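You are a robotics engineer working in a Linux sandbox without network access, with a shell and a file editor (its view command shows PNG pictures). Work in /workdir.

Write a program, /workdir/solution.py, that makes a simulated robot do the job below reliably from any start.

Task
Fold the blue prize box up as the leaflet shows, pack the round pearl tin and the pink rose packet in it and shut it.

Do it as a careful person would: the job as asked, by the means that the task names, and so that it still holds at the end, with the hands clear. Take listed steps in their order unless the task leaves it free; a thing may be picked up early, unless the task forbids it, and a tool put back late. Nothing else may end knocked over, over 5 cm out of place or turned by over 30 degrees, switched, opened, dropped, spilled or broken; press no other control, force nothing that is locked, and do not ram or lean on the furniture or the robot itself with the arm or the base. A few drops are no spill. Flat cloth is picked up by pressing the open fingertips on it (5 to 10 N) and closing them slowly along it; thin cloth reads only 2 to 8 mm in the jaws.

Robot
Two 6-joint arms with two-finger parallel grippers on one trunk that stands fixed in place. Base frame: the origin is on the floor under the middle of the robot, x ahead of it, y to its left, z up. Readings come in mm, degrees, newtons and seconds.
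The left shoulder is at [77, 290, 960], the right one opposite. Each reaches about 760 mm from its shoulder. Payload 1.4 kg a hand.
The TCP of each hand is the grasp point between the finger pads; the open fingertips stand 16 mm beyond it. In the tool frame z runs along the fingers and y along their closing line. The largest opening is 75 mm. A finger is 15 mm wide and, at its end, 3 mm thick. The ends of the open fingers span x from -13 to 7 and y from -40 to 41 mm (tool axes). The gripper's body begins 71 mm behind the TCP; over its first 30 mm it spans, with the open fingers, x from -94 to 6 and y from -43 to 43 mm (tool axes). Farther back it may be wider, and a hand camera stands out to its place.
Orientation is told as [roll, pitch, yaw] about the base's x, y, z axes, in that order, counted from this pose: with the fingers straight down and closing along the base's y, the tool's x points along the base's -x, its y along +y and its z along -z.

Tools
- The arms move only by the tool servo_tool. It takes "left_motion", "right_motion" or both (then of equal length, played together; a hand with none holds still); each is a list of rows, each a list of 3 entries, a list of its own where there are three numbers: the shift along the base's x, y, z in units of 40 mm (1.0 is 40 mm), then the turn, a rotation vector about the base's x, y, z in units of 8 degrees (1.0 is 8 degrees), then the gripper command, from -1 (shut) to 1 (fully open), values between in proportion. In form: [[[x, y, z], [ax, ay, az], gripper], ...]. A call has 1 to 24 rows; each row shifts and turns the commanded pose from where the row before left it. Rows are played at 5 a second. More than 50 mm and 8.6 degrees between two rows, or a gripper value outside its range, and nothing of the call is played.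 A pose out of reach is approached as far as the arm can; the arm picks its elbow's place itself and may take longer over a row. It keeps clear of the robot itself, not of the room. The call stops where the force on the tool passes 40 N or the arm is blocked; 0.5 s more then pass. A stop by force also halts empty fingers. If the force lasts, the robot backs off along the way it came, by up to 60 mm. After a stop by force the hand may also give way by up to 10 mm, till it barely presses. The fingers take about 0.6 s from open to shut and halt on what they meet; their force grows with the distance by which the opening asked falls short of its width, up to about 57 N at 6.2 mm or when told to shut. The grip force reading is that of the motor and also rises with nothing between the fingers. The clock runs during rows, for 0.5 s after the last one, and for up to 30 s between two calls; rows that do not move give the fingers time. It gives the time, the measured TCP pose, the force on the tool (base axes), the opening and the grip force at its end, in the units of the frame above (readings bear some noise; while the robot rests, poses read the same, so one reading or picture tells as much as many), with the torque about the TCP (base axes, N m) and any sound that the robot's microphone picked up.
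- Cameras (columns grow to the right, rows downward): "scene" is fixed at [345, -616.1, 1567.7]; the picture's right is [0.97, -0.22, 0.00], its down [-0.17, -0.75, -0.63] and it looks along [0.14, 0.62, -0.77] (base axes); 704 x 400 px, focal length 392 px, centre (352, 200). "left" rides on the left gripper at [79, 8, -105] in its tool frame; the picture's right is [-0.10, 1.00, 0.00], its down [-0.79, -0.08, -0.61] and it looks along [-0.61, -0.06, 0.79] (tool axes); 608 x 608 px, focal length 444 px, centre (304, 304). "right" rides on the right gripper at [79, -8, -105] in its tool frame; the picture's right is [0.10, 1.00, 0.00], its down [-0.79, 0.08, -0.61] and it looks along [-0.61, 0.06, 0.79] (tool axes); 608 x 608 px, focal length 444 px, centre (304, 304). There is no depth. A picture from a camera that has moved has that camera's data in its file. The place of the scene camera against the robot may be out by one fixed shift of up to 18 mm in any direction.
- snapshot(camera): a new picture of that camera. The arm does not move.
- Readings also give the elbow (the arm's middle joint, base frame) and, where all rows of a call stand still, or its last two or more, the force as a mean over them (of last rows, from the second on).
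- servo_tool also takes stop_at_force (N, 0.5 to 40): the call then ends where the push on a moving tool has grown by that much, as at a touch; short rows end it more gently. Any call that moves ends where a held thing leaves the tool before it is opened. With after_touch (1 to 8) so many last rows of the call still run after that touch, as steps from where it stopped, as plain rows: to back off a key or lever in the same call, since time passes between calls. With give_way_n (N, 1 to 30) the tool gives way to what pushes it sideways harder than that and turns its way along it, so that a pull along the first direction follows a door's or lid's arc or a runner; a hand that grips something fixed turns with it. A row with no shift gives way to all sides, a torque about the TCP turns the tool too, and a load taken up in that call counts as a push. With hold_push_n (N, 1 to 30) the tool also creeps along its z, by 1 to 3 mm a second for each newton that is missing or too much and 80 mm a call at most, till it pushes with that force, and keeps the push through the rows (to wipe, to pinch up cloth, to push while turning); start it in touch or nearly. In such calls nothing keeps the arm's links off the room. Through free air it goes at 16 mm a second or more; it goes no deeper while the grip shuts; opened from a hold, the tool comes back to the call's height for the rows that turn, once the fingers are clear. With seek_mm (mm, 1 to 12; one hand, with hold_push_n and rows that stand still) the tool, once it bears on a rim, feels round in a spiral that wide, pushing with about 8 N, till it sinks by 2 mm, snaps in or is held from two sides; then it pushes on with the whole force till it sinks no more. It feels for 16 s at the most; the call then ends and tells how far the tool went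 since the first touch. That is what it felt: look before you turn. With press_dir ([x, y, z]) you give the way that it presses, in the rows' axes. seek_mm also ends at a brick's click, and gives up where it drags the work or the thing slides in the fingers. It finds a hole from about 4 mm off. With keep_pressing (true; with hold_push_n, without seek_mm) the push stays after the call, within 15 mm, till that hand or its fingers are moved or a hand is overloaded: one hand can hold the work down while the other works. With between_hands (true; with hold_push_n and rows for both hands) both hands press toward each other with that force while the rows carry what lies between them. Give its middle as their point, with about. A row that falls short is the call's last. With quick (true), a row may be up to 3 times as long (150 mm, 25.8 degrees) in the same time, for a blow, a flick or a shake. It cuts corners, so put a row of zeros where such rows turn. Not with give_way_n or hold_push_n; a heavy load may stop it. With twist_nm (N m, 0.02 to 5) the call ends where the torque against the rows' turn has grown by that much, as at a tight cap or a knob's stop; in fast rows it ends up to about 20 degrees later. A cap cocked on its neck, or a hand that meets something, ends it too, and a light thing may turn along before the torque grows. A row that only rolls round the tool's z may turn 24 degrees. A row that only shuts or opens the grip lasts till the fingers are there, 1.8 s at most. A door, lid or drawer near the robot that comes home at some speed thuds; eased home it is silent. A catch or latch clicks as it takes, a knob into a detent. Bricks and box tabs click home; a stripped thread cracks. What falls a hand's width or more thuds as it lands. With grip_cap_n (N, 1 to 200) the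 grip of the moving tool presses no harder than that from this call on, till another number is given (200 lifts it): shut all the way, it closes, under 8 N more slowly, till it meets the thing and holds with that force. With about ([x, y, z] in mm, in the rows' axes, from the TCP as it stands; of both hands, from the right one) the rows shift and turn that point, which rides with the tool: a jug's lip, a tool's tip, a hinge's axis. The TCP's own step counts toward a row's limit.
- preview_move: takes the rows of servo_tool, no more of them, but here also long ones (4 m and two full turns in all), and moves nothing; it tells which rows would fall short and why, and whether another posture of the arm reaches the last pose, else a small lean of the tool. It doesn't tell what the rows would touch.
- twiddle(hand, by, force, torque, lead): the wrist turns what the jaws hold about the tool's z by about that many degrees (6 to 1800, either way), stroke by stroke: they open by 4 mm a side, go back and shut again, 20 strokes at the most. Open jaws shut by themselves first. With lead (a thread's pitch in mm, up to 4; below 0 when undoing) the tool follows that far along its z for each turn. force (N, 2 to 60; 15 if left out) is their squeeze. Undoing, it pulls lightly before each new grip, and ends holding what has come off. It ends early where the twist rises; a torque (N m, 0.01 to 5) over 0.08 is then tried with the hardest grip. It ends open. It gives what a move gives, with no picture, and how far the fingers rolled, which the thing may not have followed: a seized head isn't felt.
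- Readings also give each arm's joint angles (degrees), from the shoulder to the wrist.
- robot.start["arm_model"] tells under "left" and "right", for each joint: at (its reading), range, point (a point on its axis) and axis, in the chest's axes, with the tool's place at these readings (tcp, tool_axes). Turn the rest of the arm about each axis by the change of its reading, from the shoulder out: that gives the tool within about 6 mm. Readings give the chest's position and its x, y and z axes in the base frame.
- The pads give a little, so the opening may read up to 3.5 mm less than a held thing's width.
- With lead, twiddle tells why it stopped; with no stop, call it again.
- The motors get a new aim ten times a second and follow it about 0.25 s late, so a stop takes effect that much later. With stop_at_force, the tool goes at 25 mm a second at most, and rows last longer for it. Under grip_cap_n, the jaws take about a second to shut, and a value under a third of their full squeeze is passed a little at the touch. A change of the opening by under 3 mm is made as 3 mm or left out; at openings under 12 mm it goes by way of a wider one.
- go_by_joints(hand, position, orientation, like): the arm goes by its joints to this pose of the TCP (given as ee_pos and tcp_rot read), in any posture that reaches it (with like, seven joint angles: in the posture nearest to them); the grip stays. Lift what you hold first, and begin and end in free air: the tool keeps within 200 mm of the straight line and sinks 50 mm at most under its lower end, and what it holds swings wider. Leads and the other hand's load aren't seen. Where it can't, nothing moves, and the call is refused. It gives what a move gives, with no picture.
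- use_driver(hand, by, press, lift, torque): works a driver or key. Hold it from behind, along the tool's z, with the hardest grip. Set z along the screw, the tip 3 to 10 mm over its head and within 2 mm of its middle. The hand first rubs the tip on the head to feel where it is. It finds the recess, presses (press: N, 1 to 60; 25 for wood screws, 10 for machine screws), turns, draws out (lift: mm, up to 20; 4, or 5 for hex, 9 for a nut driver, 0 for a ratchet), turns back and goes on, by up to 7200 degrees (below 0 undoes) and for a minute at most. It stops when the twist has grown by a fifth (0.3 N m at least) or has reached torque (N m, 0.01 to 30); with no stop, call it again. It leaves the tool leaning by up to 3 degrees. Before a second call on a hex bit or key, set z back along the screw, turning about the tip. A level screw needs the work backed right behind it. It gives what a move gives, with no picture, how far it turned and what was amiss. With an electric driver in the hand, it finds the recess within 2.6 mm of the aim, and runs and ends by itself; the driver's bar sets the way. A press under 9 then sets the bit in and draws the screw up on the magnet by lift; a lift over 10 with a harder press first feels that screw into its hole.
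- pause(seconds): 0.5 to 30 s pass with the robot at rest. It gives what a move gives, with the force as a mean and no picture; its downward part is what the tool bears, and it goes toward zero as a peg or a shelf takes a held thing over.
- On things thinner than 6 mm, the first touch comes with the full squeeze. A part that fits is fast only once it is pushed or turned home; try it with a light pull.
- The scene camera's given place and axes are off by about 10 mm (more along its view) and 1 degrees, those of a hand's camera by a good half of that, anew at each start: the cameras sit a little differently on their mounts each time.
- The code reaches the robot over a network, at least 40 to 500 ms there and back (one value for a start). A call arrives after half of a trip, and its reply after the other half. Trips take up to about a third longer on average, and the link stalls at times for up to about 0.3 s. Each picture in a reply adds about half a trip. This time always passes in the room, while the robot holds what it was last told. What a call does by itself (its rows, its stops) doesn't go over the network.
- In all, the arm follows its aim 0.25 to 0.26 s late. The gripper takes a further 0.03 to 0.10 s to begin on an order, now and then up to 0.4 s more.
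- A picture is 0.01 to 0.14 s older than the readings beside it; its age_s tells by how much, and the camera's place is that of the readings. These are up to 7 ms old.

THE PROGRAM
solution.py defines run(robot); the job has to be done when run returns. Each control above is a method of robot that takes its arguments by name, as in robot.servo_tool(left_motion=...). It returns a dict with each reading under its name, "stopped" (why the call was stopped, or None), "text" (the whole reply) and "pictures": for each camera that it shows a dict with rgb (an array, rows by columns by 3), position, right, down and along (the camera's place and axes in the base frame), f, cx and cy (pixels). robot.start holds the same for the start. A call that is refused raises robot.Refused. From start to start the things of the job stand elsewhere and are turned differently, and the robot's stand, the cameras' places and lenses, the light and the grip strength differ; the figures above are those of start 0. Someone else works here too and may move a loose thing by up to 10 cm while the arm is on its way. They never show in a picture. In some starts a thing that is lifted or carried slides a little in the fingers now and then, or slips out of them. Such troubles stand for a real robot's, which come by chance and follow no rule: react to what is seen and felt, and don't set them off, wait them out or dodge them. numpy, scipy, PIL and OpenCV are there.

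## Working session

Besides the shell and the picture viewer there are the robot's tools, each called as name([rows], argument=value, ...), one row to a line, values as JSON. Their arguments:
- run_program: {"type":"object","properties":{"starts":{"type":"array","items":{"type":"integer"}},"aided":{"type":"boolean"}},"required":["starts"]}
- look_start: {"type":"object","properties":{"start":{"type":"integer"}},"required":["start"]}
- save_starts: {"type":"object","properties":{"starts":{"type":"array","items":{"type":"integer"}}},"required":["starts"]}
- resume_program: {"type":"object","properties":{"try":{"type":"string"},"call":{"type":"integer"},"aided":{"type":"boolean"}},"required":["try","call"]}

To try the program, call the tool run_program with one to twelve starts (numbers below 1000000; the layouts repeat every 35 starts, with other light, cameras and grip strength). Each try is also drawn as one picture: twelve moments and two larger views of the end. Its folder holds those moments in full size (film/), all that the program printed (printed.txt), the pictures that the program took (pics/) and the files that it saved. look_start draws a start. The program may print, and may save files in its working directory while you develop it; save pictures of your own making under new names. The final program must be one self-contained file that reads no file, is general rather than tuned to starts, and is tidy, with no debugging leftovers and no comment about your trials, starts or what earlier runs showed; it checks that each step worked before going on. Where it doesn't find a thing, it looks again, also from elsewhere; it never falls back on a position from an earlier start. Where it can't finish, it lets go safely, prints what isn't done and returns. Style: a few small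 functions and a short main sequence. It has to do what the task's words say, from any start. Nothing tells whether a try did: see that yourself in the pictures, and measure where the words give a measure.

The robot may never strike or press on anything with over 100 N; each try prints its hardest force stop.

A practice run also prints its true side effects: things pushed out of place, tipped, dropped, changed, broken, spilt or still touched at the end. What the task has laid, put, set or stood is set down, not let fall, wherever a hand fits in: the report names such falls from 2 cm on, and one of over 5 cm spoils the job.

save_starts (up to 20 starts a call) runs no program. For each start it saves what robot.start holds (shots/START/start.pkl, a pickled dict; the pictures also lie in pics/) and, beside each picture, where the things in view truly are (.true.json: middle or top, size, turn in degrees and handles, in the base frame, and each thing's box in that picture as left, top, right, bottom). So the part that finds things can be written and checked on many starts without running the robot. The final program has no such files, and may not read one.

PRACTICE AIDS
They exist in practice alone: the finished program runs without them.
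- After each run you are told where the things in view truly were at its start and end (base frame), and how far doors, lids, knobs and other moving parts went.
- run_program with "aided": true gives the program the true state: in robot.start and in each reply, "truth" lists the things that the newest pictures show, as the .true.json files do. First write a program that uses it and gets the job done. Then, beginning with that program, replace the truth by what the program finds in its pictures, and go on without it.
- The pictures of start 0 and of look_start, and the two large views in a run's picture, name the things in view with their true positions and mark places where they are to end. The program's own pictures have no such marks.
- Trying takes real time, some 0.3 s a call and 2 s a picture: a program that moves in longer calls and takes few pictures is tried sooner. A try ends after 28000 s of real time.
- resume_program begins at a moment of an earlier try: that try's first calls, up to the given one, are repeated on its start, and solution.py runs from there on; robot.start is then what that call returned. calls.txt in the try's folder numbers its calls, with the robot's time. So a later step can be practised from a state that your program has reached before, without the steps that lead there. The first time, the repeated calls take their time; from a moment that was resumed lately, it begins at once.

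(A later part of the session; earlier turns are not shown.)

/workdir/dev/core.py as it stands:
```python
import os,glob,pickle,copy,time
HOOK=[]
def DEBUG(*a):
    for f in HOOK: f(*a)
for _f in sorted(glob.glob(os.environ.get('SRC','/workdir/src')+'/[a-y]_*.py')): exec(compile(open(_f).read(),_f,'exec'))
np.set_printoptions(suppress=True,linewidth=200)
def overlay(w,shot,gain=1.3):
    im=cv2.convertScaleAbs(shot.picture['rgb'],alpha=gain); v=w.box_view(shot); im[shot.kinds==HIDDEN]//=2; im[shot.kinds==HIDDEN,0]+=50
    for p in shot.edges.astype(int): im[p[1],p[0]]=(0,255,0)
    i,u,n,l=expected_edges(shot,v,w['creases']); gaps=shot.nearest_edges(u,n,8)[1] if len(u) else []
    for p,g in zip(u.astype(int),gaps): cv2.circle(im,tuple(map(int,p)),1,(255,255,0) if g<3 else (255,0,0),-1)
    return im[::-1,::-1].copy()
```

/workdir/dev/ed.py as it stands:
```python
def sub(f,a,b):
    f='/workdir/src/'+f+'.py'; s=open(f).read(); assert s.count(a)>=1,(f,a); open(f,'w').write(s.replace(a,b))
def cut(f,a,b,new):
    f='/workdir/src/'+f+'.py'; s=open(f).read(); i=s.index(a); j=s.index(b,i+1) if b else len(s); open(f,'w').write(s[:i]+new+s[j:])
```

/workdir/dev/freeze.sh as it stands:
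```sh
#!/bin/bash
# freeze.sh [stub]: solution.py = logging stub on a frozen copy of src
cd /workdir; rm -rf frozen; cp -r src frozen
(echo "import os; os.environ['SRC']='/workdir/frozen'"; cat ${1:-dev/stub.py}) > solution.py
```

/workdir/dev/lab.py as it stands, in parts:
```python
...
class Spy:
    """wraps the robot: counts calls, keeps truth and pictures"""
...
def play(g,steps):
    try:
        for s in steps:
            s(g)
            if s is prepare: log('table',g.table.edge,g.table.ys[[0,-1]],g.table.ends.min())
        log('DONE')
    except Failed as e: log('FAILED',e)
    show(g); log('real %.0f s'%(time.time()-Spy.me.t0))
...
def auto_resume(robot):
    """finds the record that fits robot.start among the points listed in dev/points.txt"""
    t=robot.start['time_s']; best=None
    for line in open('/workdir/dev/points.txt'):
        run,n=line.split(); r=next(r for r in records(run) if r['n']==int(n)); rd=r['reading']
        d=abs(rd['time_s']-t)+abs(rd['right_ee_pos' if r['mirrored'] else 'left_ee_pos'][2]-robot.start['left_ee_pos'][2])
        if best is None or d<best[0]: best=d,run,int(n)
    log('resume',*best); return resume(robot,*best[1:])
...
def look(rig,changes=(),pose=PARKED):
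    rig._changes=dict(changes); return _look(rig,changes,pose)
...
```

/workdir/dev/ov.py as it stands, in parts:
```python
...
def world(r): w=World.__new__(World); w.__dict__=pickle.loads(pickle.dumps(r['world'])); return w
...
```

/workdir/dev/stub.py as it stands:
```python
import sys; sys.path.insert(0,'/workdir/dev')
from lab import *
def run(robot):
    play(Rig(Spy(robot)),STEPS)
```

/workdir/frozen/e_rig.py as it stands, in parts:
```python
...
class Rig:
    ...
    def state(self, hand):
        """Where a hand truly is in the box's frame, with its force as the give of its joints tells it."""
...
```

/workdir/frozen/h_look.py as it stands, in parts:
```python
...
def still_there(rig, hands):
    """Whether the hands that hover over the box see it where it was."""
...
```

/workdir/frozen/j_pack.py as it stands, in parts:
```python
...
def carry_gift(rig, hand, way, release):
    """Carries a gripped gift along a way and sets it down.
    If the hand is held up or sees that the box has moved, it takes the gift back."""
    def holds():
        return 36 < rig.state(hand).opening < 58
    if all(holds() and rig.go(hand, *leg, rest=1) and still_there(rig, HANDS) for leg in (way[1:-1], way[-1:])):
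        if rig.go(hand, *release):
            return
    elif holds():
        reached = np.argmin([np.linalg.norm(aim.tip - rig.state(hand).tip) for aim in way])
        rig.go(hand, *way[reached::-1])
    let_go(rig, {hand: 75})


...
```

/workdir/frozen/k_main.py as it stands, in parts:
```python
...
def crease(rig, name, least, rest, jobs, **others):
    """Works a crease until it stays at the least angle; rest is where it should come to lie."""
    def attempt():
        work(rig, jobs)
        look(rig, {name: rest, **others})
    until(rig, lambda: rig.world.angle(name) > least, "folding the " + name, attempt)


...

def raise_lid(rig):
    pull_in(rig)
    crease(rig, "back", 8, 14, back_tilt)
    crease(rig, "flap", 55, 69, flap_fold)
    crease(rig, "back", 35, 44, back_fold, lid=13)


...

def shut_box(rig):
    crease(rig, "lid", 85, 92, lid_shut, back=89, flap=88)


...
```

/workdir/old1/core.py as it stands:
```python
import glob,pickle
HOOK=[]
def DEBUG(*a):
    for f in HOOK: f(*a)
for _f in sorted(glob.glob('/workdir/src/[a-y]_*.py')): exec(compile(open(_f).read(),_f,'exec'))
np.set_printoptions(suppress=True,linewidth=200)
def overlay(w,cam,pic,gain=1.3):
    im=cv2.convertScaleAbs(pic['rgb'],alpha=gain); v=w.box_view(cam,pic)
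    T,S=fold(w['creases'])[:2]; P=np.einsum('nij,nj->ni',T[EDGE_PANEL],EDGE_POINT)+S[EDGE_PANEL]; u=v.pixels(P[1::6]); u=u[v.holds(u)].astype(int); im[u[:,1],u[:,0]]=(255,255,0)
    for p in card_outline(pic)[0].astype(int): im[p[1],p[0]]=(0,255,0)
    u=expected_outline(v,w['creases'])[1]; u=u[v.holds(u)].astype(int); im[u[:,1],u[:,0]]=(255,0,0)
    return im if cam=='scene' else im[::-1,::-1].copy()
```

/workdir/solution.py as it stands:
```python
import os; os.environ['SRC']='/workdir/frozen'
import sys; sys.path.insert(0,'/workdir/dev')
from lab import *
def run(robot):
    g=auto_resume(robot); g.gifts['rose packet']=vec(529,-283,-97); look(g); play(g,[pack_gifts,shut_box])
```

resume_program(try="100_start66", call=452, aided=true)

```text
start 66: the program ran to its end; ended at 922 s after 51 calls; force stops 0; side effects: none; picture: runs/101_start66/film.png
truly, at the start (base frame, mm): blue prize box middle [424.0, 22.0, 751.0], turned 154.0 degrees; round pearl tin middle [500.0, 328.0, 760.0], turned 56.0 degrees; blue prize box inside top [423.0, 21.0, 753.0], turned 154.0 degrees; pink rose packet middle [529.0, -280.0, 760.0], turned 49.0 degrees; blue prize box right side middle [320.0, 72.0, 751.0], turned to 0.0 degrees (shut 90.0, open 0.0); blue prize box right front ear middle [366.0, 169.0, 751.0], turned to -0.0 degrees (shut 90.0, open 0.0); blue prize box right back ear middle [274.0, -23.0, 751.0], turned to 0.0 degrees (shut 90.0, open 0.0); blue prize box front wall middle [470.0, 117.0, 751.0], turned to -0.0 degrees (shut 90.0, open 0.0); blue prize box wall top middle [482.0, 142.0, 751.0], turned to -0.0 degrees (shut 90.0, open 0.0); blue prize box inner wall middle [493.0, 166.0, 751.0], turned to 0.0 degrees (shut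 90.0, open 0.0); blue prize box back wall middle [378.0, -73.0, 751.0], turned to -0.0 degrees (shut 90.0, open 0.0); blue prize box lid flap middle [293.0, -250.0, 751.0], turned to 0.0 degrees (shut 90.0, open 0.0); blue prize box right lid wing middle [238.0, -121.0, 751.0], turned to 0.0 degrees (shut 90.0, open 0.0); blue prize box left side middle [528.0, -28.0, 751.0], turned to 0.0 degrees (shut 90.0, open 0.0); blue prize box left front ear middle [575.0, 69.0, 751.0], turned to -0.0 degrees (shut 90.0, open 0.0); blue prize box lid middle [334.0, -164.0, 751.0], turned to 0.0 degrees (shut 90.0, open 0.0)
truly, at the end (base frame, mm): blue prize box middle [392.0, 83.0, 751.0], turned -179.0 degrees; blue prize box inside top [392.0, 81.0, 753.0], turned -179.0 degrees; blue prize box wall top middle [390.0, 161.0, 800.0], turned to 80.0 degrees (shut 90.0, open 0.0); blue prize box front wall middle [390.0, 165.0, 776.0], turned to 89.5 degrees (shut 90.0, open 0.0); blue prize box inner wall middle [390.0, 158.0, 777.0], turned to 99.0 degrees (shut 90.0, open 0.0); blue prize box lid middle [392.0, 76.0, 797.0], turned to 94.3 degrees (shut 90.0, open 0.0); blue prize box right lid wing middle [308.0, 77.0, 779.0], turned to 97.7 degrees (shut 90.0, open 0.0); blue prize box right side middle [300.0, 81.0, 776.0], turned to 89.5 degrees (shut 90.0, open 0.0); blue prize box left lid wing middle [476.0, 80.0, 779.0], turned to 101.0 degrees (shut 90.0, open 0.0); blue prize box left side middle [484.0, 85.0, 776.0], turned to 89.5 degrees (shut 90.0, open 0.0); blue prize box back wall middle [394.0, 0.0, 776.0], turned to 87.6 degrees (shut 90.0, open 0.0); cotton craft rag middle [578.0, -622.0, 951.0], its own corners [[692.0, -512.0, 951.0], [474.0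, -506.0, 951.0], [468.0, -726.0, 951.0], [686.0, -732.0, 951.0]], 100% lying open
truly, parts that move: blue prize box right side turns from 90 (shut) to 0 (open) degrees: 0 at the start, 0 to 140 on the way, 89.5 at the end; blue prize box right front ear turns from 90 (shut) to 0 (open) degrees: -0 at the start, -11.4 to 154.1 on the way, 89.6 at the end; blue prize box right back ear turns from 90 (shut) to 0 (open) degrees: 0 at the start, -11.4 to 151.9 on the way, 89.4 at the end; blue prize box front wall turns from 90 (shut) to 0 (open) degrees: -0 at the start, -0 to 90.9 on the way, 89.5 at the end; blue prize box wall top turns from 90 (shut) to 0 (open) degrees: -0 at the start, -0 to 98.2 on the way, 80 at the end; blue prize box inner wall turns from 90 (shut) to 0 (open) degrees: 0 at the start, 0 to 107.3 on the way, 99 at the end; blue prize box back wall turns from 90 (shut) to 0 (open) degrees: -0 at the start, -1.2 to 90.5 on the way, 87.6 at the end; blue prize box lid flap turns from 90 (shut) to 0 (open) degrees: 0 at the start, 0 to 124.6 on the way, 85.5 at the end
```

```bash
cd /workdir; cut -c1-170 runs/101_start66/log.txt | grep -v '^[0-9]* \. [0-9]' | head -50; sed -n '36,150p' src/j_pack.py | grep -n 'def \|stretch' 
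```

```text
resume 0.4 100_start66 452
look 455 0.86 (388,83,1) e(-7,3,0.8)
== 455 packing the rose packet t=844
 plan 1s r lean(-7,1) yaw -98 o75
gift 459 packet 0.83 (532,-279,-98) e(-4,9,1)
460 . grip r(131,-363,3) o 45.3 front=90 rim=80 inner=99 back=44 lid=14 flap=71 FS=89 FFE=90 FBE=85 FW=102 NS=90 NFE=90 NBE=86 NW=98 x=395 y=80
 glance 464 0.86 3988 (-0.4,-0.8,-0.0) (-0.8,-0.8,0.0)
 glance 467 0.87 3375 (0.2,-0.1,-0.0) (0.3,-0.3,-0.2)
gift 469 packet 0.79 (356,67,-45) e(-7,2,0)
look 473 0.82 (386,82,1) e(-7,4,0.0)
look 476 0.84 (386,82,1) e(-7,4,0.0)
== 476 folding the lid t=880
 plan 1s r lean(-0,-42) yaw -0 o75 l lean(-0,25) yaw 90 o70
 glance 481 0.59 2422 (0.2,0.1,0.1) (1.1,0.1,-0.0)
look 503 0.93 (386,86,2) e(-6,3,0.7) back=88 lid=90/94 flap=87/86 FBE=81 FW=104/101 NBE=86/89
DONE
503  front=90 rim=80 inner=99 back=88 lid=94 flap=86 FS=90 FFE=90 FBE=90 FW=101 NS=90 NFE=90 NBE=89 NW=98 x=392 y=83
real 90 s
3:def is_packed(rig, gift):
9:def moving_gift(rig, gift, hand, pose, target, spin):
19:    def route(axes):
28:    def stretch(axes):
33:    choices = [(cost + (spin / 90) ** 2 + (axes[2, 1] * 8) ** 2 + stretch(axes) ** 2, axes) for ahead in aheads
38:def carry_gift(rig, hand, way, release):
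41:    def holds():
52:def move_gift(rig, gift, targets, **changes):
79:def pack(rig, gift):
95:def working_zone(rig, first=0):
103:def is_aside(rig, gift):
107:def put_aside(rig, gift):
```

```bash
cd /workdir; cat > dev/x_p1.py <<'EOF'
import sys; sys.path.insert(0,'/workdir/dev')
from lab import *
def run(robot):
    g=auto_resume(robot)
    if Spy.me.n==452:
        g.gifts['rose packet']=vec(529,-283,-97); look(g); d=vec(10,-70,0)
        g.world.state[BOX_POSE]+=d; g.gifts['pearl tin']+=d; g.place[1]+=50
        play(g,[partial(pack,gift='rose packet'),pack_gifts,shut_box])
    else:
        g.gifts['rose packet']=vec(355,69,136); look(g,dict(back=0,lid=11)); g.gifts['pearl tin']+=vec(-10,100,0)
        play(g,[partial(pack,gift='rose packet'),pack_gifts,shut_box])
EOF
echo "100_start66 452
100_start66 463" > dev/points.txt; bash dev/freeze.sh dev/x_p1.py
```

```text
(no output)
```

resume_program(try="100_start66", call=452, aided=true)

```text
start 66: the program ran to its end; ended at 1092 s after 146 calls; force stops 5, the hardest at 46 N; side effects: none; picture: runs/102_start66/film.png
truly, at the start (base frame, mm): blue prize box middle [424.0, 22.0, 751.0], turned 154.0 degrees; round pearl tin middle [500.0, 328.0, 760.0], turned 56.0 degrees; blue prize box inside top [423.0, 21.0, 753.0], turned 154.0 degrees; pink rose packet middle [529.0, -280.0, 760.0], turned 49.0 degrees; blue prize box right side middle [320.0, 72.0, 751.0], turned to 0.0 degrees (shut 90.0, open 0.0); blue prize box right front ear middle [366.0, 169.0, 751.0], turned to -0.0 degrees (shut 90.0, open 0.0); blue prize box right back ear middle [274.0, -23.0, 751.0], turned to 0.0 degrees (shut 90.0, open 0.0); blue prize box front wall middle [470.0, 117.0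, 751.0], turned to -0.0 degrees (shut 90.0, open 0.0); blue prize box wall top middle [482.0, 142.0, 751.0], turned to -0.0 degrees (shut 90.0, open 0.0); blue prize box inner wall middle [493.0, 166.0, 751.0], turned to 0.0 degrees (shut 90.0, open 0.0); blue prize box back wall middle [378.0, -73.0, 751.0], turned to -0.0 degrees (shut 90.0, open 0.0); blue prize box lid flap middle [293.0, -250.0, 751.0], turned to 0.0 degrees (shut 90.0, open 0.0); blue prize box right lid wing middle [238.0, -121.0, 751.0], turned to 0.0 degrees (shut 90.0, open 0.0); blue prize box left side middle [528.0, -28.0, 751.0], turned to 0.0 degrees (shut 90.0, open 0.0); blue prize box left front ear middle [575.0, 69.0, 751.0], turned to -0.0 degrees (shut 90.0, open 0.0); blue prize box lid middle [334.0, -164.0, 751.0], turned to 0.0 degrees (shut 90.0, open 0.0)
truly, at the end (base frame, mm): blue prize box middle [320.0, 126.0, 751.0], turned -180.0 degrees; round pearl tin middle [361.0, 154.0, 763.0], turned 17.0 degrees; blue prize box inside top [320.0, 124.0, 753.0], turned -180.0 degrees; pink rose packet middle [292.0, 115.0, 763.0], turned 134.0 degrees; blue prize box wall top middle [320.0, 204.0, 800.0], turned to 79.5 degrees (shut 90.0, open 0.0); blue prize box lid flap middle [322.0, -152.0, 824.0], turned to 64.4 degrees (shut 90.0, open 0.0); blue prize box left front ear middle [383.0, 205.0, 776.0], turned to 89.6 degrees (shut 90.0, open 0.0); blue prize box front wall middle [320.0, 208.0, 776.0], turned to 89.5 degrees (shut 90.0, open 0.0); blue prize box inner wall middle [320.0, 200.0, 777.0], turned to 99.5 degrees (shut 90.0, open 0.0); blue prize box left side middle [412.0, 126.0, 776.0], turned to 88.8 degrees (shut 90.0, open 0.0); blue prize box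 right side middle [228.0, 125.0, 776.0], turned to 89.5 degrees (shut 90.0, open 0.0); blue prize box left lid wing middle [405.0, -73.0, 800.0], turned to 101.6 degrees (shut 90.0, open 0.0); blue prize box lid middle [321.0, -76.0, 782.0], turned to 9.5 degrees (shut 90.0, open 0.0); blue prize box right lid wing middle [237.0, -74.0, 800.0], turned to 98.0 degrees (shut 90.0, open 0.0); blue prize box left back ear middle [386.0, 46.0, 776.0], turned to 84.9 degrees (shut 90.0, open 0.0); blue prize box right back ear middle [256.0, 45.0, 776.0], turned to 84.8 degrees (shut 90.0, open 0.0)
truly, parts that move: blue prize box right side turns from 90 (shut) to 0 (open) degrees: 0 at the start, 0 to 89.5 on the way, 89.5 at the end; blue prize box right front ear turns from 90 (shut) to 0 (open) degrees: -0 at the start, -0 to 89.6 on the way, 89.6 at the end; blue prize box right back ear turns from 90 (shut) to 0 (open) degrees: 0 at the start, 0 to 86 on the way, 84.8 at the end; blue prize box front wall turns from 90 (shut) to 0 (open) degrees: -0 at the start, -0 to 89.7 on the way, 89.5 at the end; blue prize box wall top turns from 90 (shut) to 0 (open) degrees: -0 at the start, -0 to 80 on the way, 79.5 at the end; blue prize box inner wall turns from 90 (shut) to 0 (open) degrees: 0 at the start, 0 to 101 on the way, 99.5 at the end; blue prize box back wall turns from 90 (shut) to 0 (open) degrees: -0 at the start, -0 to 43.8 on the way, 8.2 at the end; blue prize box lid flap turns from 90 (shut) to 0 (open) degrees: 0 at the start, 0 to 73.1 on the way, 64.4 at the end
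```

resume_program(try="100_start66", call=463, aided=true)

```text
start 66: the program ran to its end; ended at 1022 s after 96 calls; force stops 0; side effects: none; picture: runs/103_start66/film.png
truly, at the start (base frame, mm): blue prize box middle [424.0, 22.0, 751.0], turned 154.0 degrees; round pearl tin middle [500.0, 328.0, 760.0], turned 56.0 degrees; blue prize box inside top [423.0, 21.0, 753.0], turned 154.0 degrees; pink rose packet middle [529.0, -280.0, 760.0], turned 49.0 degrees; blue prize box right side middle [320.0, 72.0, 751.0], turned to 0.0 degrees (shut 90.0, open 0.0); blue prize box right front ear middle [366.0, 169.0, 751.0], turned to -0.0 degrees (shut 90.0, open 0.0); blue prize box right back ear middle [274.0, -23.0, 751.0], turned to 0.0 degrees (shut 90.0, open 0.0); blue prize box front wall middle [470.0, 117.0, 751.0], turned to -0.0 degrees (shut 90.0, open 0.0); blue prize box wall top middle [482.0, 142.0, 751.0], turned to -0.0 degrees (shut 90.0, open 0.0); blue prize box inner wall middle [493.0, 166.0, 751.0], turned to 0.0 degrees (shut 90.0, open 0.0); blue prize box back wall middle [378.0, -73.0, 751.0], turned to -0.0 degrees (shut 90.0, open 0.0); blue prize box lid flap middle [293.0, -250.0, 751.0], turned to 0.0 degrees (shut 90.0, open 0.0); blue prize box right lid wing middle [238.0, -121.0, 751.0], turned to 0.0 degrees (shut 90.0, open 0.0); blue prize box left side middle [528.0, -28.0, 751.0], turned to 0.0 degrees (shut 90.0, open 0.0); blue prize box left front ear middle [575.0, 69.0, 751.0], turned to -0.0 degrees (shut 90.0, open 0.0); blue prize box lid middle [334.0, -164.0, 751.0], turned to 0.0 degrees (shut 90.0, open 0.0)
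truly, at the end (base frame, mm): blue prize box middle [395.0, 125.0, 751.0], turned -179.0 degrees; blue prize box inside top [395.0, 123.0, 753.0], turned -179.0 degrees; blue prize box wall top middle [394.0, 203.0, 800.0], turned to 79.9 degrees (shut 90.0, open 0.0); blue prize box front wall middle [394.0, 207.0, 776.0], turned to 89.5 degrees (shut 90.0, open 0.0); blue prize box inner wall middle [394.0, 200.0, 777.0], turned to 99.1 degrees (shut 90.0, open 0.0); blue prize box lid middle [395.0, 118.0, 796.0], turned to 94.8 degrees (shut 90.0, open 0.0); blue prize box right lid wing middle [310.0, 119.0, 778.0], turned to 97.7 degrees (shut 90.0, open 0.0); blue prize box right side middle [303.0, 124.0, 776.0], turned to 89.6 degrees (shut 90.0, open 0.0); blue prize box left lid wing middle [478.0, 121.0, 778.0], turned to 101.3 degrees (shut 90.0, open 0.0); blue prize box left side middle [486.0, 126.0, 776.0], turned to 89.6 degrees (shut 90.0, open 0.0); blue prize box back wall middle [396.0, 42.0, 776.0], turned to 87.6 degrees (shut 90.0, open 0.0); cotton craft rag middle [578.0, -622.0, 951.0], its own corners [[692.0, -512.0, 951.0], [474.0, -506.0, 951.0], [468.0, -726.0, 951.0], [686.0, -732.0, 951.0]], 100% lying open
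truly, parts that move: blue prize box right side turns from 90 (shut) to 0 (open) degrees: 0 at the start, 0 to 89.6 on the way, 89.6 at the end; blue prize box right front ear turns from 90 (shut) to 0 (open) degrees: -0 at the start, -0 to 89.6 on the way, 89.6 at the end; blue prize box right back ear turns from 90 (shut) to 0 (open) degrees: 0 at the start, 0 to 90.1 on the way, 89.4 at the end; blue prize box front wall turns from 90 (shut) to 0 (open) degrees: -0 at the start, -0 to 89.6 on the way, 89.5 at the end; blue prize box wall top turns from 90 (shut) to 0 (open) degrees: -0 at the start, -0 to 80 on the way, 79.9 at the end; blue prize box inner wall turns from 90 (shut) to 0 (open) degrees: 0 at the start, 0 to 100.6 on the way, 99.1 at the end; blue prize box back wall turns from 90 (shut) to 0 (open) degrees: -0 at the start, -0 to 90.5 on the way, 87.6 at the end; blue prize box lid flap turns from 90 (shut) to 0 (open) degrees: 0 at the start, 0 to 121.5 on the way, 85 at the end
```

```bash
cd /workdir; for r in 102 103; do cut -c1-150 runs/${r}_start66/log.txt | grep -v '^[0-9]* \. [0-9]' | head -40; done
```

```text
resume 0.3 100_start66 452
look 455 0.85 (388,83,1) e(-7,3,0.8)
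 plan 1s r lean(-7,1) yaw -98 o75
gift 459 packet 0.73 (532,-280,-97) e(-4,8,2)
460 . grip r(122,-293,3) o 45.3 front=90 rim=80 inner=99 back=44 lid=14 flap=71 FS=89 FFE=90 FBE=85 FW=102 NS=90 NFE=90 NBE=86 NW=98 x=395 y=80
 glance 464 0.09 3801 (0.3,-0.4,0.0) (0.1,-0.5,0.1)
gift 468 packet 0.88 (523,-290,-98) e(-5,3,-0)
look 473 0.93 (414,192,-10) e(-6,3,0.5) back=8/9 lid=10 flap=67/65
== 473 moving the box t=885
 plan 1s l lean(-15,-0) yaw -0 o45
 glance 476 0.92 900 (-0.0,-0.3,0.0) (0.0,-0.3,0.0)
478 . lag (2,3) l(-28,9,21) o 8.7 back=11 lid=10 flap=65 y=124
478 . lag (2,3) l(-28,9,21) o 8.7
478 . lag (2,3) l(-28,9,21) o 8.7
look 482 0.93 (389,127,1) e(-7,3,0.7)
look 485 0.93 (389,127,1) e(-7,3,0.7) FW=105/102
== 485 packing the rose packet t=906
 plan 1s r lean(-7,1) yaw -99 o75
gift 489 packet 0.86 (523,-286,-98) e(-5,7,0)
490 . grip r(123,-416,3) o 45.3
 glance 493 0.86 4184 (-0.1,-0.8,-0.0) (-0.3,-0.8,-0.0)
 glance 496 0.85 3537 (0.2,-0.2,-0.0) (0.2,-0.2,0.0)
gift 498 packet 0.81 (361,116,-45) e(-5,4,0)
look 502 0.94 (388,127,1) e(-7,4,0.9) FW=106/102
look 505 0.93 (388,127,1) e(-7,4,0.9) FW=106/102
== 505 folding the lid t=939
 plan 1s r lean(-0,-42) yaw -0 o75 l lean(-0,25) yaw 90 o70
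 glance 510 0.87 4843 (-0.4,-0.3,0.1) (0.8,-0.5,-0.0)
   ! 511 ['stopped in row 4 (right hand): the force on the tool passed its limit at 40 N (the readings are from after the stop); the commanded pose is
look 518 0.94 (388,126,1) e(-7,3,0.8) FW=106/102
== 518 folding the lid t=960
look 521 0.94 (388,126,1) e(-7,3,0.8) FW=106/102
== 521 folding the lid t=962
 plan 1s r lean(-10,-41) yaw -7 o75 l lean(-0,25) yaw 90 o70
 glance 526 0.87 4615 (-0.4,-0.8,0.1) (0.4,-0.9,-0.0)
   ! 527 ['stopped in row 12 (right hand): the force on the tool passed its limit at 43 N (the readings are from after the stop); the commanded pose i
look 534 0.93 (387,125,1) e(-7,4,0.3) FW=105/102
== 534 folding the lid t=984
== 534 moving the box t=984
 plan 0s l lean(-15,-0) yaw -0 o45
resume 36.6 100_start66 452
   ! 453 ['right hand OOR: row 1 (row 1: joint 4 at its end (1 is at the shoulder); short by 1.0 mm and 3.0 degrees)']
   ! 456 ['right hand OOR: row 5 (row 5: joint 4 at its end (1 is at the shoulder); short by 8.0 mm and 1.0 degrees)']
   ! 459 ['right hand OOR: row 5 (row 5: joint 4 at its end (1 is at the shoulder); short by 11.0 mm and 0.0 degrees)']
   ! 462 ['right hand OOR: row 5 (row 5: joint 4 at its end (1 is at the shoulder); short by 8.0 mm and 1.0 degrees)']
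look 468 0.86 (388,83,1) e(-7,3,0.8)
 plan 1s r lean(-7,1) yaw -98 o75
gift 472 packet 0.69 (544,-252,-102) e(-6,1,0)
473 . grip r(136,-268,3) o 46.2 front=90 rim=80 inner=99 back=44 lid=14 flap=71 FS=89 FFE=90 FBE=85 FW=102 NS=90 NFE=90 NBE=86 NW=98 x=395 y=80
 glance 477 0.27 3799 (2.6,-0.4,0.1) (0.5,-0.4,0.2)
gift 481 packet 0.85 (525,-280,-102) e(-4,4,1)
look 486 0.80 (389,75,1) e(-6,3,0.3) back=33/33 lid=10/10 flap=72/62
== 486 moving the box t=920
 plan 1s l lean(-15,-0) yaw -0 o45
 glance 489 0.92 877 (-0.2,-0.0,-0.0) (0.0,-0.0,0.0)
491 . lag (2,-2) l(2,134,21) o 8.7 back=34 lid=10 flap=62 y=126
491 . lag (2,-2) l(2,134,21) o 8.7
491 . lag (2,-2) l(2,134,21) o 8.7
look 495 0.92 (389,130,1) e(-7,4,0.6) flap=70/62 FW=106/102
look 498 0.92 (389,129,1) e(-7,3,0.6) flap=67/62 FW=107/102
== 498 packing the rose packet t=942
 plan 1s r lean(-9,-10) yaw -103 o75
gift 502 packet 0.86 (525,-280,-103) e(-4,4,0)
503 . grip r(121,-409,4) o 45.0
 glance 507 0.73 3998 (-0.5,-1.0,-0.0) (-0.5,-1.1,0.0)
 glance 510 0.58 3260 (-0.3,-0.1,-0.0) (0.0,-0.1,0.1)
gift 512 packet 0.83 (357,122,-47) e(-4,4,-0)
look 516 0.85 (388,130,0) e(-7,5,0.4) FW=107/102
look 519 0.92 (388,130,0) e(-7,5,0.4) FW=107/102
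== 519 folding the lid t=978
 plan 1s r lean(-0,-42) yaw -0 o75 l lean(-0,25) yaw 90 o70
 glance 524 0.63 2676 (0.1,-0.6,0.1) (0.9,-0.6,-0.0)
look 548 0.95 (388,129,1) e(-7,4,0.2) back=88/88 lid=91/95 flap=87/85 FBE=84/90 FW=107/101 NBE=85/89
DONE
548  front=90 rim=80 inner=99 back=88 lid=95 flap=85 FS=90 FFE=90 FBE=90 FW=101 NS=90 NFE=90 NBE=89 NW=98 x=395 y=125
real 139 s
```

```bash
cd /workdir; sed -n '/^def back_tilt/,$p' src/i_jobs.py; for f in runs/09[0-9]*/log.txt runs/100*/log.txt; do grep -A1 ' grip ' $f | grep 'held thing' | cut -c1-70; done
```

```text
def back_tilt(world):
    """Starts the back wall's crease by tipping the tray onto it, which leaves the lid raised off the table."""
    moves = [about(vec(0, -HALF_Y, 1.3), X * angle) for angle in (15, 30, 45, 45, 30, 15, 5, 0)]
    return [{"left": (*handling((HALF_X * flip, -10), moves, 15), raised_card(world["creases"], without=[end + " side"]))}
            for end, flip in ENDS.items()]


def flap_fold(world):
    start = max(world.angle("flap"), 28)
    steps = [({"flap": start}, 0, 0, 3)] * 2 + [({"flap": start}, 4.2, 4, 3)] + swing("flap", start, 122, 4.2)[1:]
    steps = [({**angles, "back": 0, "lid": 0}, *rest) for angles, *rest in steps]
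    return [fold_job(world, ROLES[1], partial(sweeping, depth=16, rising=0.15, backs=(35, 28, 42)), "flap", (0, -322.7),
                     steps, (0, -205), 13, holding=rocking)]


def back_fold(world):
    """Stands the back wall up and starts the lid's crease, while the front wall is held."""
    back, lid = world.angle("back"), world.angle("lid")
    steps = [(back, lid, 0, 0, 3)] + [(angle, lid + give, 1, 0.8, 4)
                                      for angle, give in ((25, 4), (45, 8), (65, 10), (85, 12)) if angle > back + 5]
    steps += [(90, 22, 1.5, 0.3, 4), (90, 32, 1.6, 0.3, 4), (90, 32, 1.6, 0.3, 15), (75, 26, 0.5, 0, 4), (52, 18, 0, 0, 4)]

    def holding(axes):
        place = Aim((0, 78, 26), axes, 40)
        return [place, place.but(opening=0, rows=5), place.but(opening=0, push=-3 * Z)]
    return lid_job(world, partial(sweeping, depth=22, rising=0.25, backs=(35, 28, 42), inset=70), -282.7, steps,
                   holding, stances(-Y, [0], SIDEWAYS[:5], (90, -90)))


def lid_shut(world):
    """Lowers the lid against a stop at the front wall, which then tucks the flap in."""
    start = vec(world.angle("back"), world.angle("lid"), 0, 0)
    steps = [(*step, 4) for step in np.linspace(start, (90, max(55, start[1] + 3), 2, 0), 5)] + [
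        (90, 64, 2.7, 0, 4), (90, 70, 2.7, 0, 4), (90, 70, 2.2, 0, 1), (90, 70, 2.2, 0, 1), (90, 70, 2.6, -0.6, 1),
        (90, 70, 4, -2.4, 1), (90, 75, 4.2, -2.8, 4), (90, 80, 4.1, -3.1, 4), (90, 81, 3.6, 0, 1), (90, 85, 5.3, 0, 4),
        (90, 88, 5.6, 0, 4)]
    stiffness = 1 - world.angle("lid") / 300        # a crease grows softer as it is bent
    steps = [(back, lid, stiffness * lift, stiffness * press, rows) for back, lid, lift, press, rows in steps]

    def tucking(axes):
        stop = Aim((0, 88, 36), axes, 70, -0.1 * Z)
        return [stop.but(10 * Y, push=0 * Z)] + [stop] * 8 + [Aim((0, y, z), axes, 70, -push * Z, rows) for y, z, push, rows in (
            (108, 40, 0, 1), (108, 86, 0, 1), (85, 78, 0.1, 4), (68, 72, 0.1, 5), (70, 61, 0.1, 1), (72, 58, 0.1, 1),
            (100, 60, 0, 1))]
    return lid_job(world, spanning, -192, steps, tucking, stances(-Y, (25, 32, 18), [0], [0]))


def lid_job(world, stroke, spot, steps, route, choices):
    """A job in which the right hand moves back wall and lid, and the left one works at the front wall."""
    steps = [({"back": back, "lid": lid}, *rest) for back, lid, *rest in steps]
    job = fold_job(world, ROLES[1], stroke, "lid", (0, spot), steps, (0, 0), 0)
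    return [{**job, "left": (route, choices, raised_card(world["creases"], without=FRONT + ["flap"]))}]


   ! 370 ['stopped in row 7 (right hand): the held thing left the tool
   ! 340 ['stopped in row 8 (left hand): the held thing left the tool;
   ! 353 ['stopped in row 7 (right hand): the held thing left the tool
   ! 441 ['stopped in row 5 (right hand): the held thing left the tool
```

```bash
cd /workdir/dev; python - <<'EOF'
from ed import *
sub('j_pack','''    if all(holds() and rig.go(hand, *leg, rest=1) and still_there(rig, HANDS) for leg in (way[1:-1], way[-1:])):
''','''    legs = way[1:-3], way[-3:-1], way[-1:]
    if all(holds() and rig.go(hand, *leg, rest=1) and still_there(rig, HANDS) for leg in legs):
''')
sub('k_main','''def raise_lid(rig):''','''def stand_back(rig):
    crease(rig, "back", 35, 44, back_fold, lid=13)


def raise_lid(rig):''')
sub('k_main','''    crease(rig, "flap", 55, 69, flap_fold)
    crease(rig, "back", 35, 44, back_fold, lid=13)
''','''    crease(rig, "flap", 55, 69, flap_fold)
    stand_back(rig)
''')
sub('k_main','''def shut_box(rig):
''','''def shut_box(rig):
    stand_back(rig)
''')
EOF
cd ..; bash dev/freeze.sh dev/x_p1.py; grep -n 'stand_back\|legs' src/*.py
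```

```text
src/e_rig.py:104:            legs = [(steps[hand][-1], aim.placed(*self.world.box())) for hand, aim in zip(paths, stage)]
src/e_rig.py:106:                                np.linalg.norm(turn_vector(b.axes @ a.axes.T)) / 6) for a, b in legs)) + 1
src/e_rig.py:107:            for hand, (a, b) in zip(paths, legs):
src/j_pack.py:78:    legs = way[1:-3], way[-3:-1], way[-1:]
src/j_pack.py:79:    if all(holds() and rig.go(hand, *leg, rest=1) and still_there(rig, HANDS) for leg in legs):
src/k_main.py:143:def stand_back(rig):
src/k_main.py:151:    stand_back(rig)
src/k_main.py:161:    stand_back(rig)
```

```bash
cd /workdir; grep -n ' 93[89]\.' runs/102_start66/calls.txt; echo "102_start66 505" > dev/points.txt; cat > dev/x_p2.py <<'EOF'
import sys; sys.path.insert(0,'/workdir/dev')
from lab import *
def run(robot):
    g=auto_resume(robot); look(g); g.place[1]=80; play(g,[shut_box])
EOF
bash dev/freeze.sh dev/x_p2.py
```

```text
503:503 939.8 s servo_tool
504:504 939.9 s snapshot
```

resume_program(try="102_start66", call=505, aided=true)

```text
start 66: the program crashed; ended at 952 s after 12 calls; force stops 0; side effects: none; picture: runs/104_start66/film.png
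truly, at the start (base frame, mm): blue prize box middle [424.0, 22.0, 751.0], turned 154.0 degrees; round pearl tin middle [500.0, 328.0, 760.0], turned 56.0 degrees; blue prize box inside top [423.0, 21.0, 753.0], turned 154.0 degrees; pink rose packet middle [529.0, -280.0, 760.0], turned 49.0 degrees; blue prize box right side middle [320.0, 72.0, 751.0], turned to 0.0 degrees (shut 90.0, open 0.0); blue prize box right front ear middle [366.0, 169.0, 751.0], turned to -0.0 degrees (shut 90.0, open 0.0); blue prize box right back ear middle [274.0, -23.0, 751.0], turned to 0.0 degrees (shut 90.0, open 0.0); blue prize box front wall middle [470.0, 117.0, 751.0], turned to -0.0 degrees (shut 90.0, open 0.0); blue prize box wall top middle [482.0, 142.0, 751.0], turned to -0.0 degrees (shut 90.0, open 0.0); blue prize box inner wall middle [493.0, 166.0, 751.0], turned to 0.0 degrees (shut 90.0, open 0.0); blue prize box back wall middle [378.0, -73.0, 751.0], turned to -0.0 degrees (shut 90.0, open 0.0); blue prize box lid flap middle [293.0, -250.0, 751.0], turned to 0.0 degrees (shut 90.0, open 0.0); blue prize box right lid wing middle [238.0, -121.0, 751.0], turned to 0.0 degrees (shut 90.0, open 0.0); blue prize box left side middle [528.0, -28.0, 751.0], turned to 0.0 degrees (shut 90.0, open 0.0); blue prize box left front ear middle [575.0, 69.0, 751.0], turned to -0.0 degrees (shut 90.0, open 0.0); blue prize box lid middle [334.0, -164.0, 751.0], turned to 0.0 degrees (shut 90.0, open 0.0)
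truly, at the end (base frame, mm): blue prize box middle [271.0, 355.0, 751.0], turned -166.0 degrees; round pearl tin middle [317.0, 376.0, 763.0], turned 26.0 degrees; blue prize box inside top [271.0, 353.0, 753.0], turned -166.0 degrees; pink rose packet middle [366.0, 112.0, 760.0], turned 135.0 degrees; blue prize box left lid wing middle [392.0, 216.0, 848.0], turned to 101.6 degrees (shut 90.0, open 0.0); blue prize box lid flap middle [325.0, 142.0, 905.0], turned to 72.0 degrees (shut 90.0, open 0.0); blue prize box lid middle [314.0, 185.0, 833.0], turned to 11.5 degrees (shut 90.0, open 0.0); blue prize box left back ear middle [354.0, 293.0, 776.0], turned to 85.2 degrees (shut 90.0, open 0.0); blue prize box left side middle [360.0, 378.0, 776.0], turned to 88.8 degrees (shut 90.0, open 0.0); blue prize box right lid wing middle [230.0, 175.0, 848.0], turned to 98.0 degrees (shut 90.0, open 0.0); blue prize box back wall middle [296.0, 256.0, 765.0], turned to 33.9 degrees (shut 90.0, open 0.0); blue prize box right back ear middle [228.0, 261.0, 776.0], turned to 85.1 degrees (shut 90.0, open 0.0); blue prize box wall top middle [251.0, 431.0, 800.0], turned to 80.0 degrees (shut 90.0, open 0.0); blue prize box inner wall middle [252.0, 427.0, 777.0], turned to 99.0 degrees (shut 90.0, open 0.0); blue prize box right side middle [182.0, 332.0, 776.0], turned to 89.5 degrees (shut 90.0, open 0.0); cotton craft rag middle [578.0, -622.0, 951.0], its own corners [[692.0, -512.0, 951.0], [474.0, -506.0, 951.0], [468.0, -726.0, 951.0], [686.0, -732.0, 951.0]], 100% lying open
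truly, parts that move: blue prize box right side turns from 90 (shut) to 0 (open) degrees: 0 at the start, 0 to 89.5 on the way, 89.5 at the end; blue prize box right front ear turns from 90 (shut) to 0 (open) degrees: -0 at the start, -0 to -0 on the way, -0 at the end; blue prize box right back ear turns from 90 (shut) to 0 (open) degrees: 0 at the start, 0 to 86.7 on the way, 85.1 at the end; blue prize box front wall turns from 90 (shut) to 0 (open) degrees: -0 at the start, -0 to 89.5 on the way, 89.5 at the end; blue prize box wall top turns from 90 (shut) to 0 (open) degrees: -0 at the start, -0 to 80 on the way, 80 at the end; blue prize box inner wall turns from 90 (shut) to 0 (open) degrees: 0 at the start, 0 to 99 on the way, 99 at the end; blue prize box back wall turns from 90 (shut) to 0 (open) degrees: -0 at the start, -0 to 50.9 on the way, 33.9 at the end; blue prize box lid flap turns from 90 (shut) to 0 (open) degrees: 0 at the start, 0 to 97.8 on the way, 72 at the end
Traceback (most recent call last):
  File "solution.py", line 5, in run
    g=auto_resume(robot); look(g); g.place[1]=80; play(g,[shut_box])
                          ~~~~^^^
  File "/workdir/dev/lab.py", line 113, in look
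    rig._changes=dict(changes); return _look(rig,changes,pose)
                                       ~~~~~^^^^^^^^^^^^^^^^^^
  File "/workdir/frozen/h_look.py", line 83, in look
    raise Failed("the box is not to be made out")
core.Failed: the box is not to be made out
```

```bash
cd /workdir; cut -c1-150 runs/104_start66/log.txt | grep -v '^[0-9]* \. ' | head -24
```

```text
resume 0.6 102_start66 505
look 508 0.10 (286,139,-12) e(15,-216,-26.1) back=10/34 flap=65/72 FW=106/102
look 511 0.15 (337,196,-62) e(66,-159,-75.5) back=8/34 flap=65/72 FW=106/102
look 514 0.07 (259,111,-47) e(-12,-244,-61.0) back=10/34 flap=65/72 FW=106/102
look 517 0.12 (287,143,-13) e(16,-212,-26.6) back=9/34 flap=65/72 FW=106/102
```

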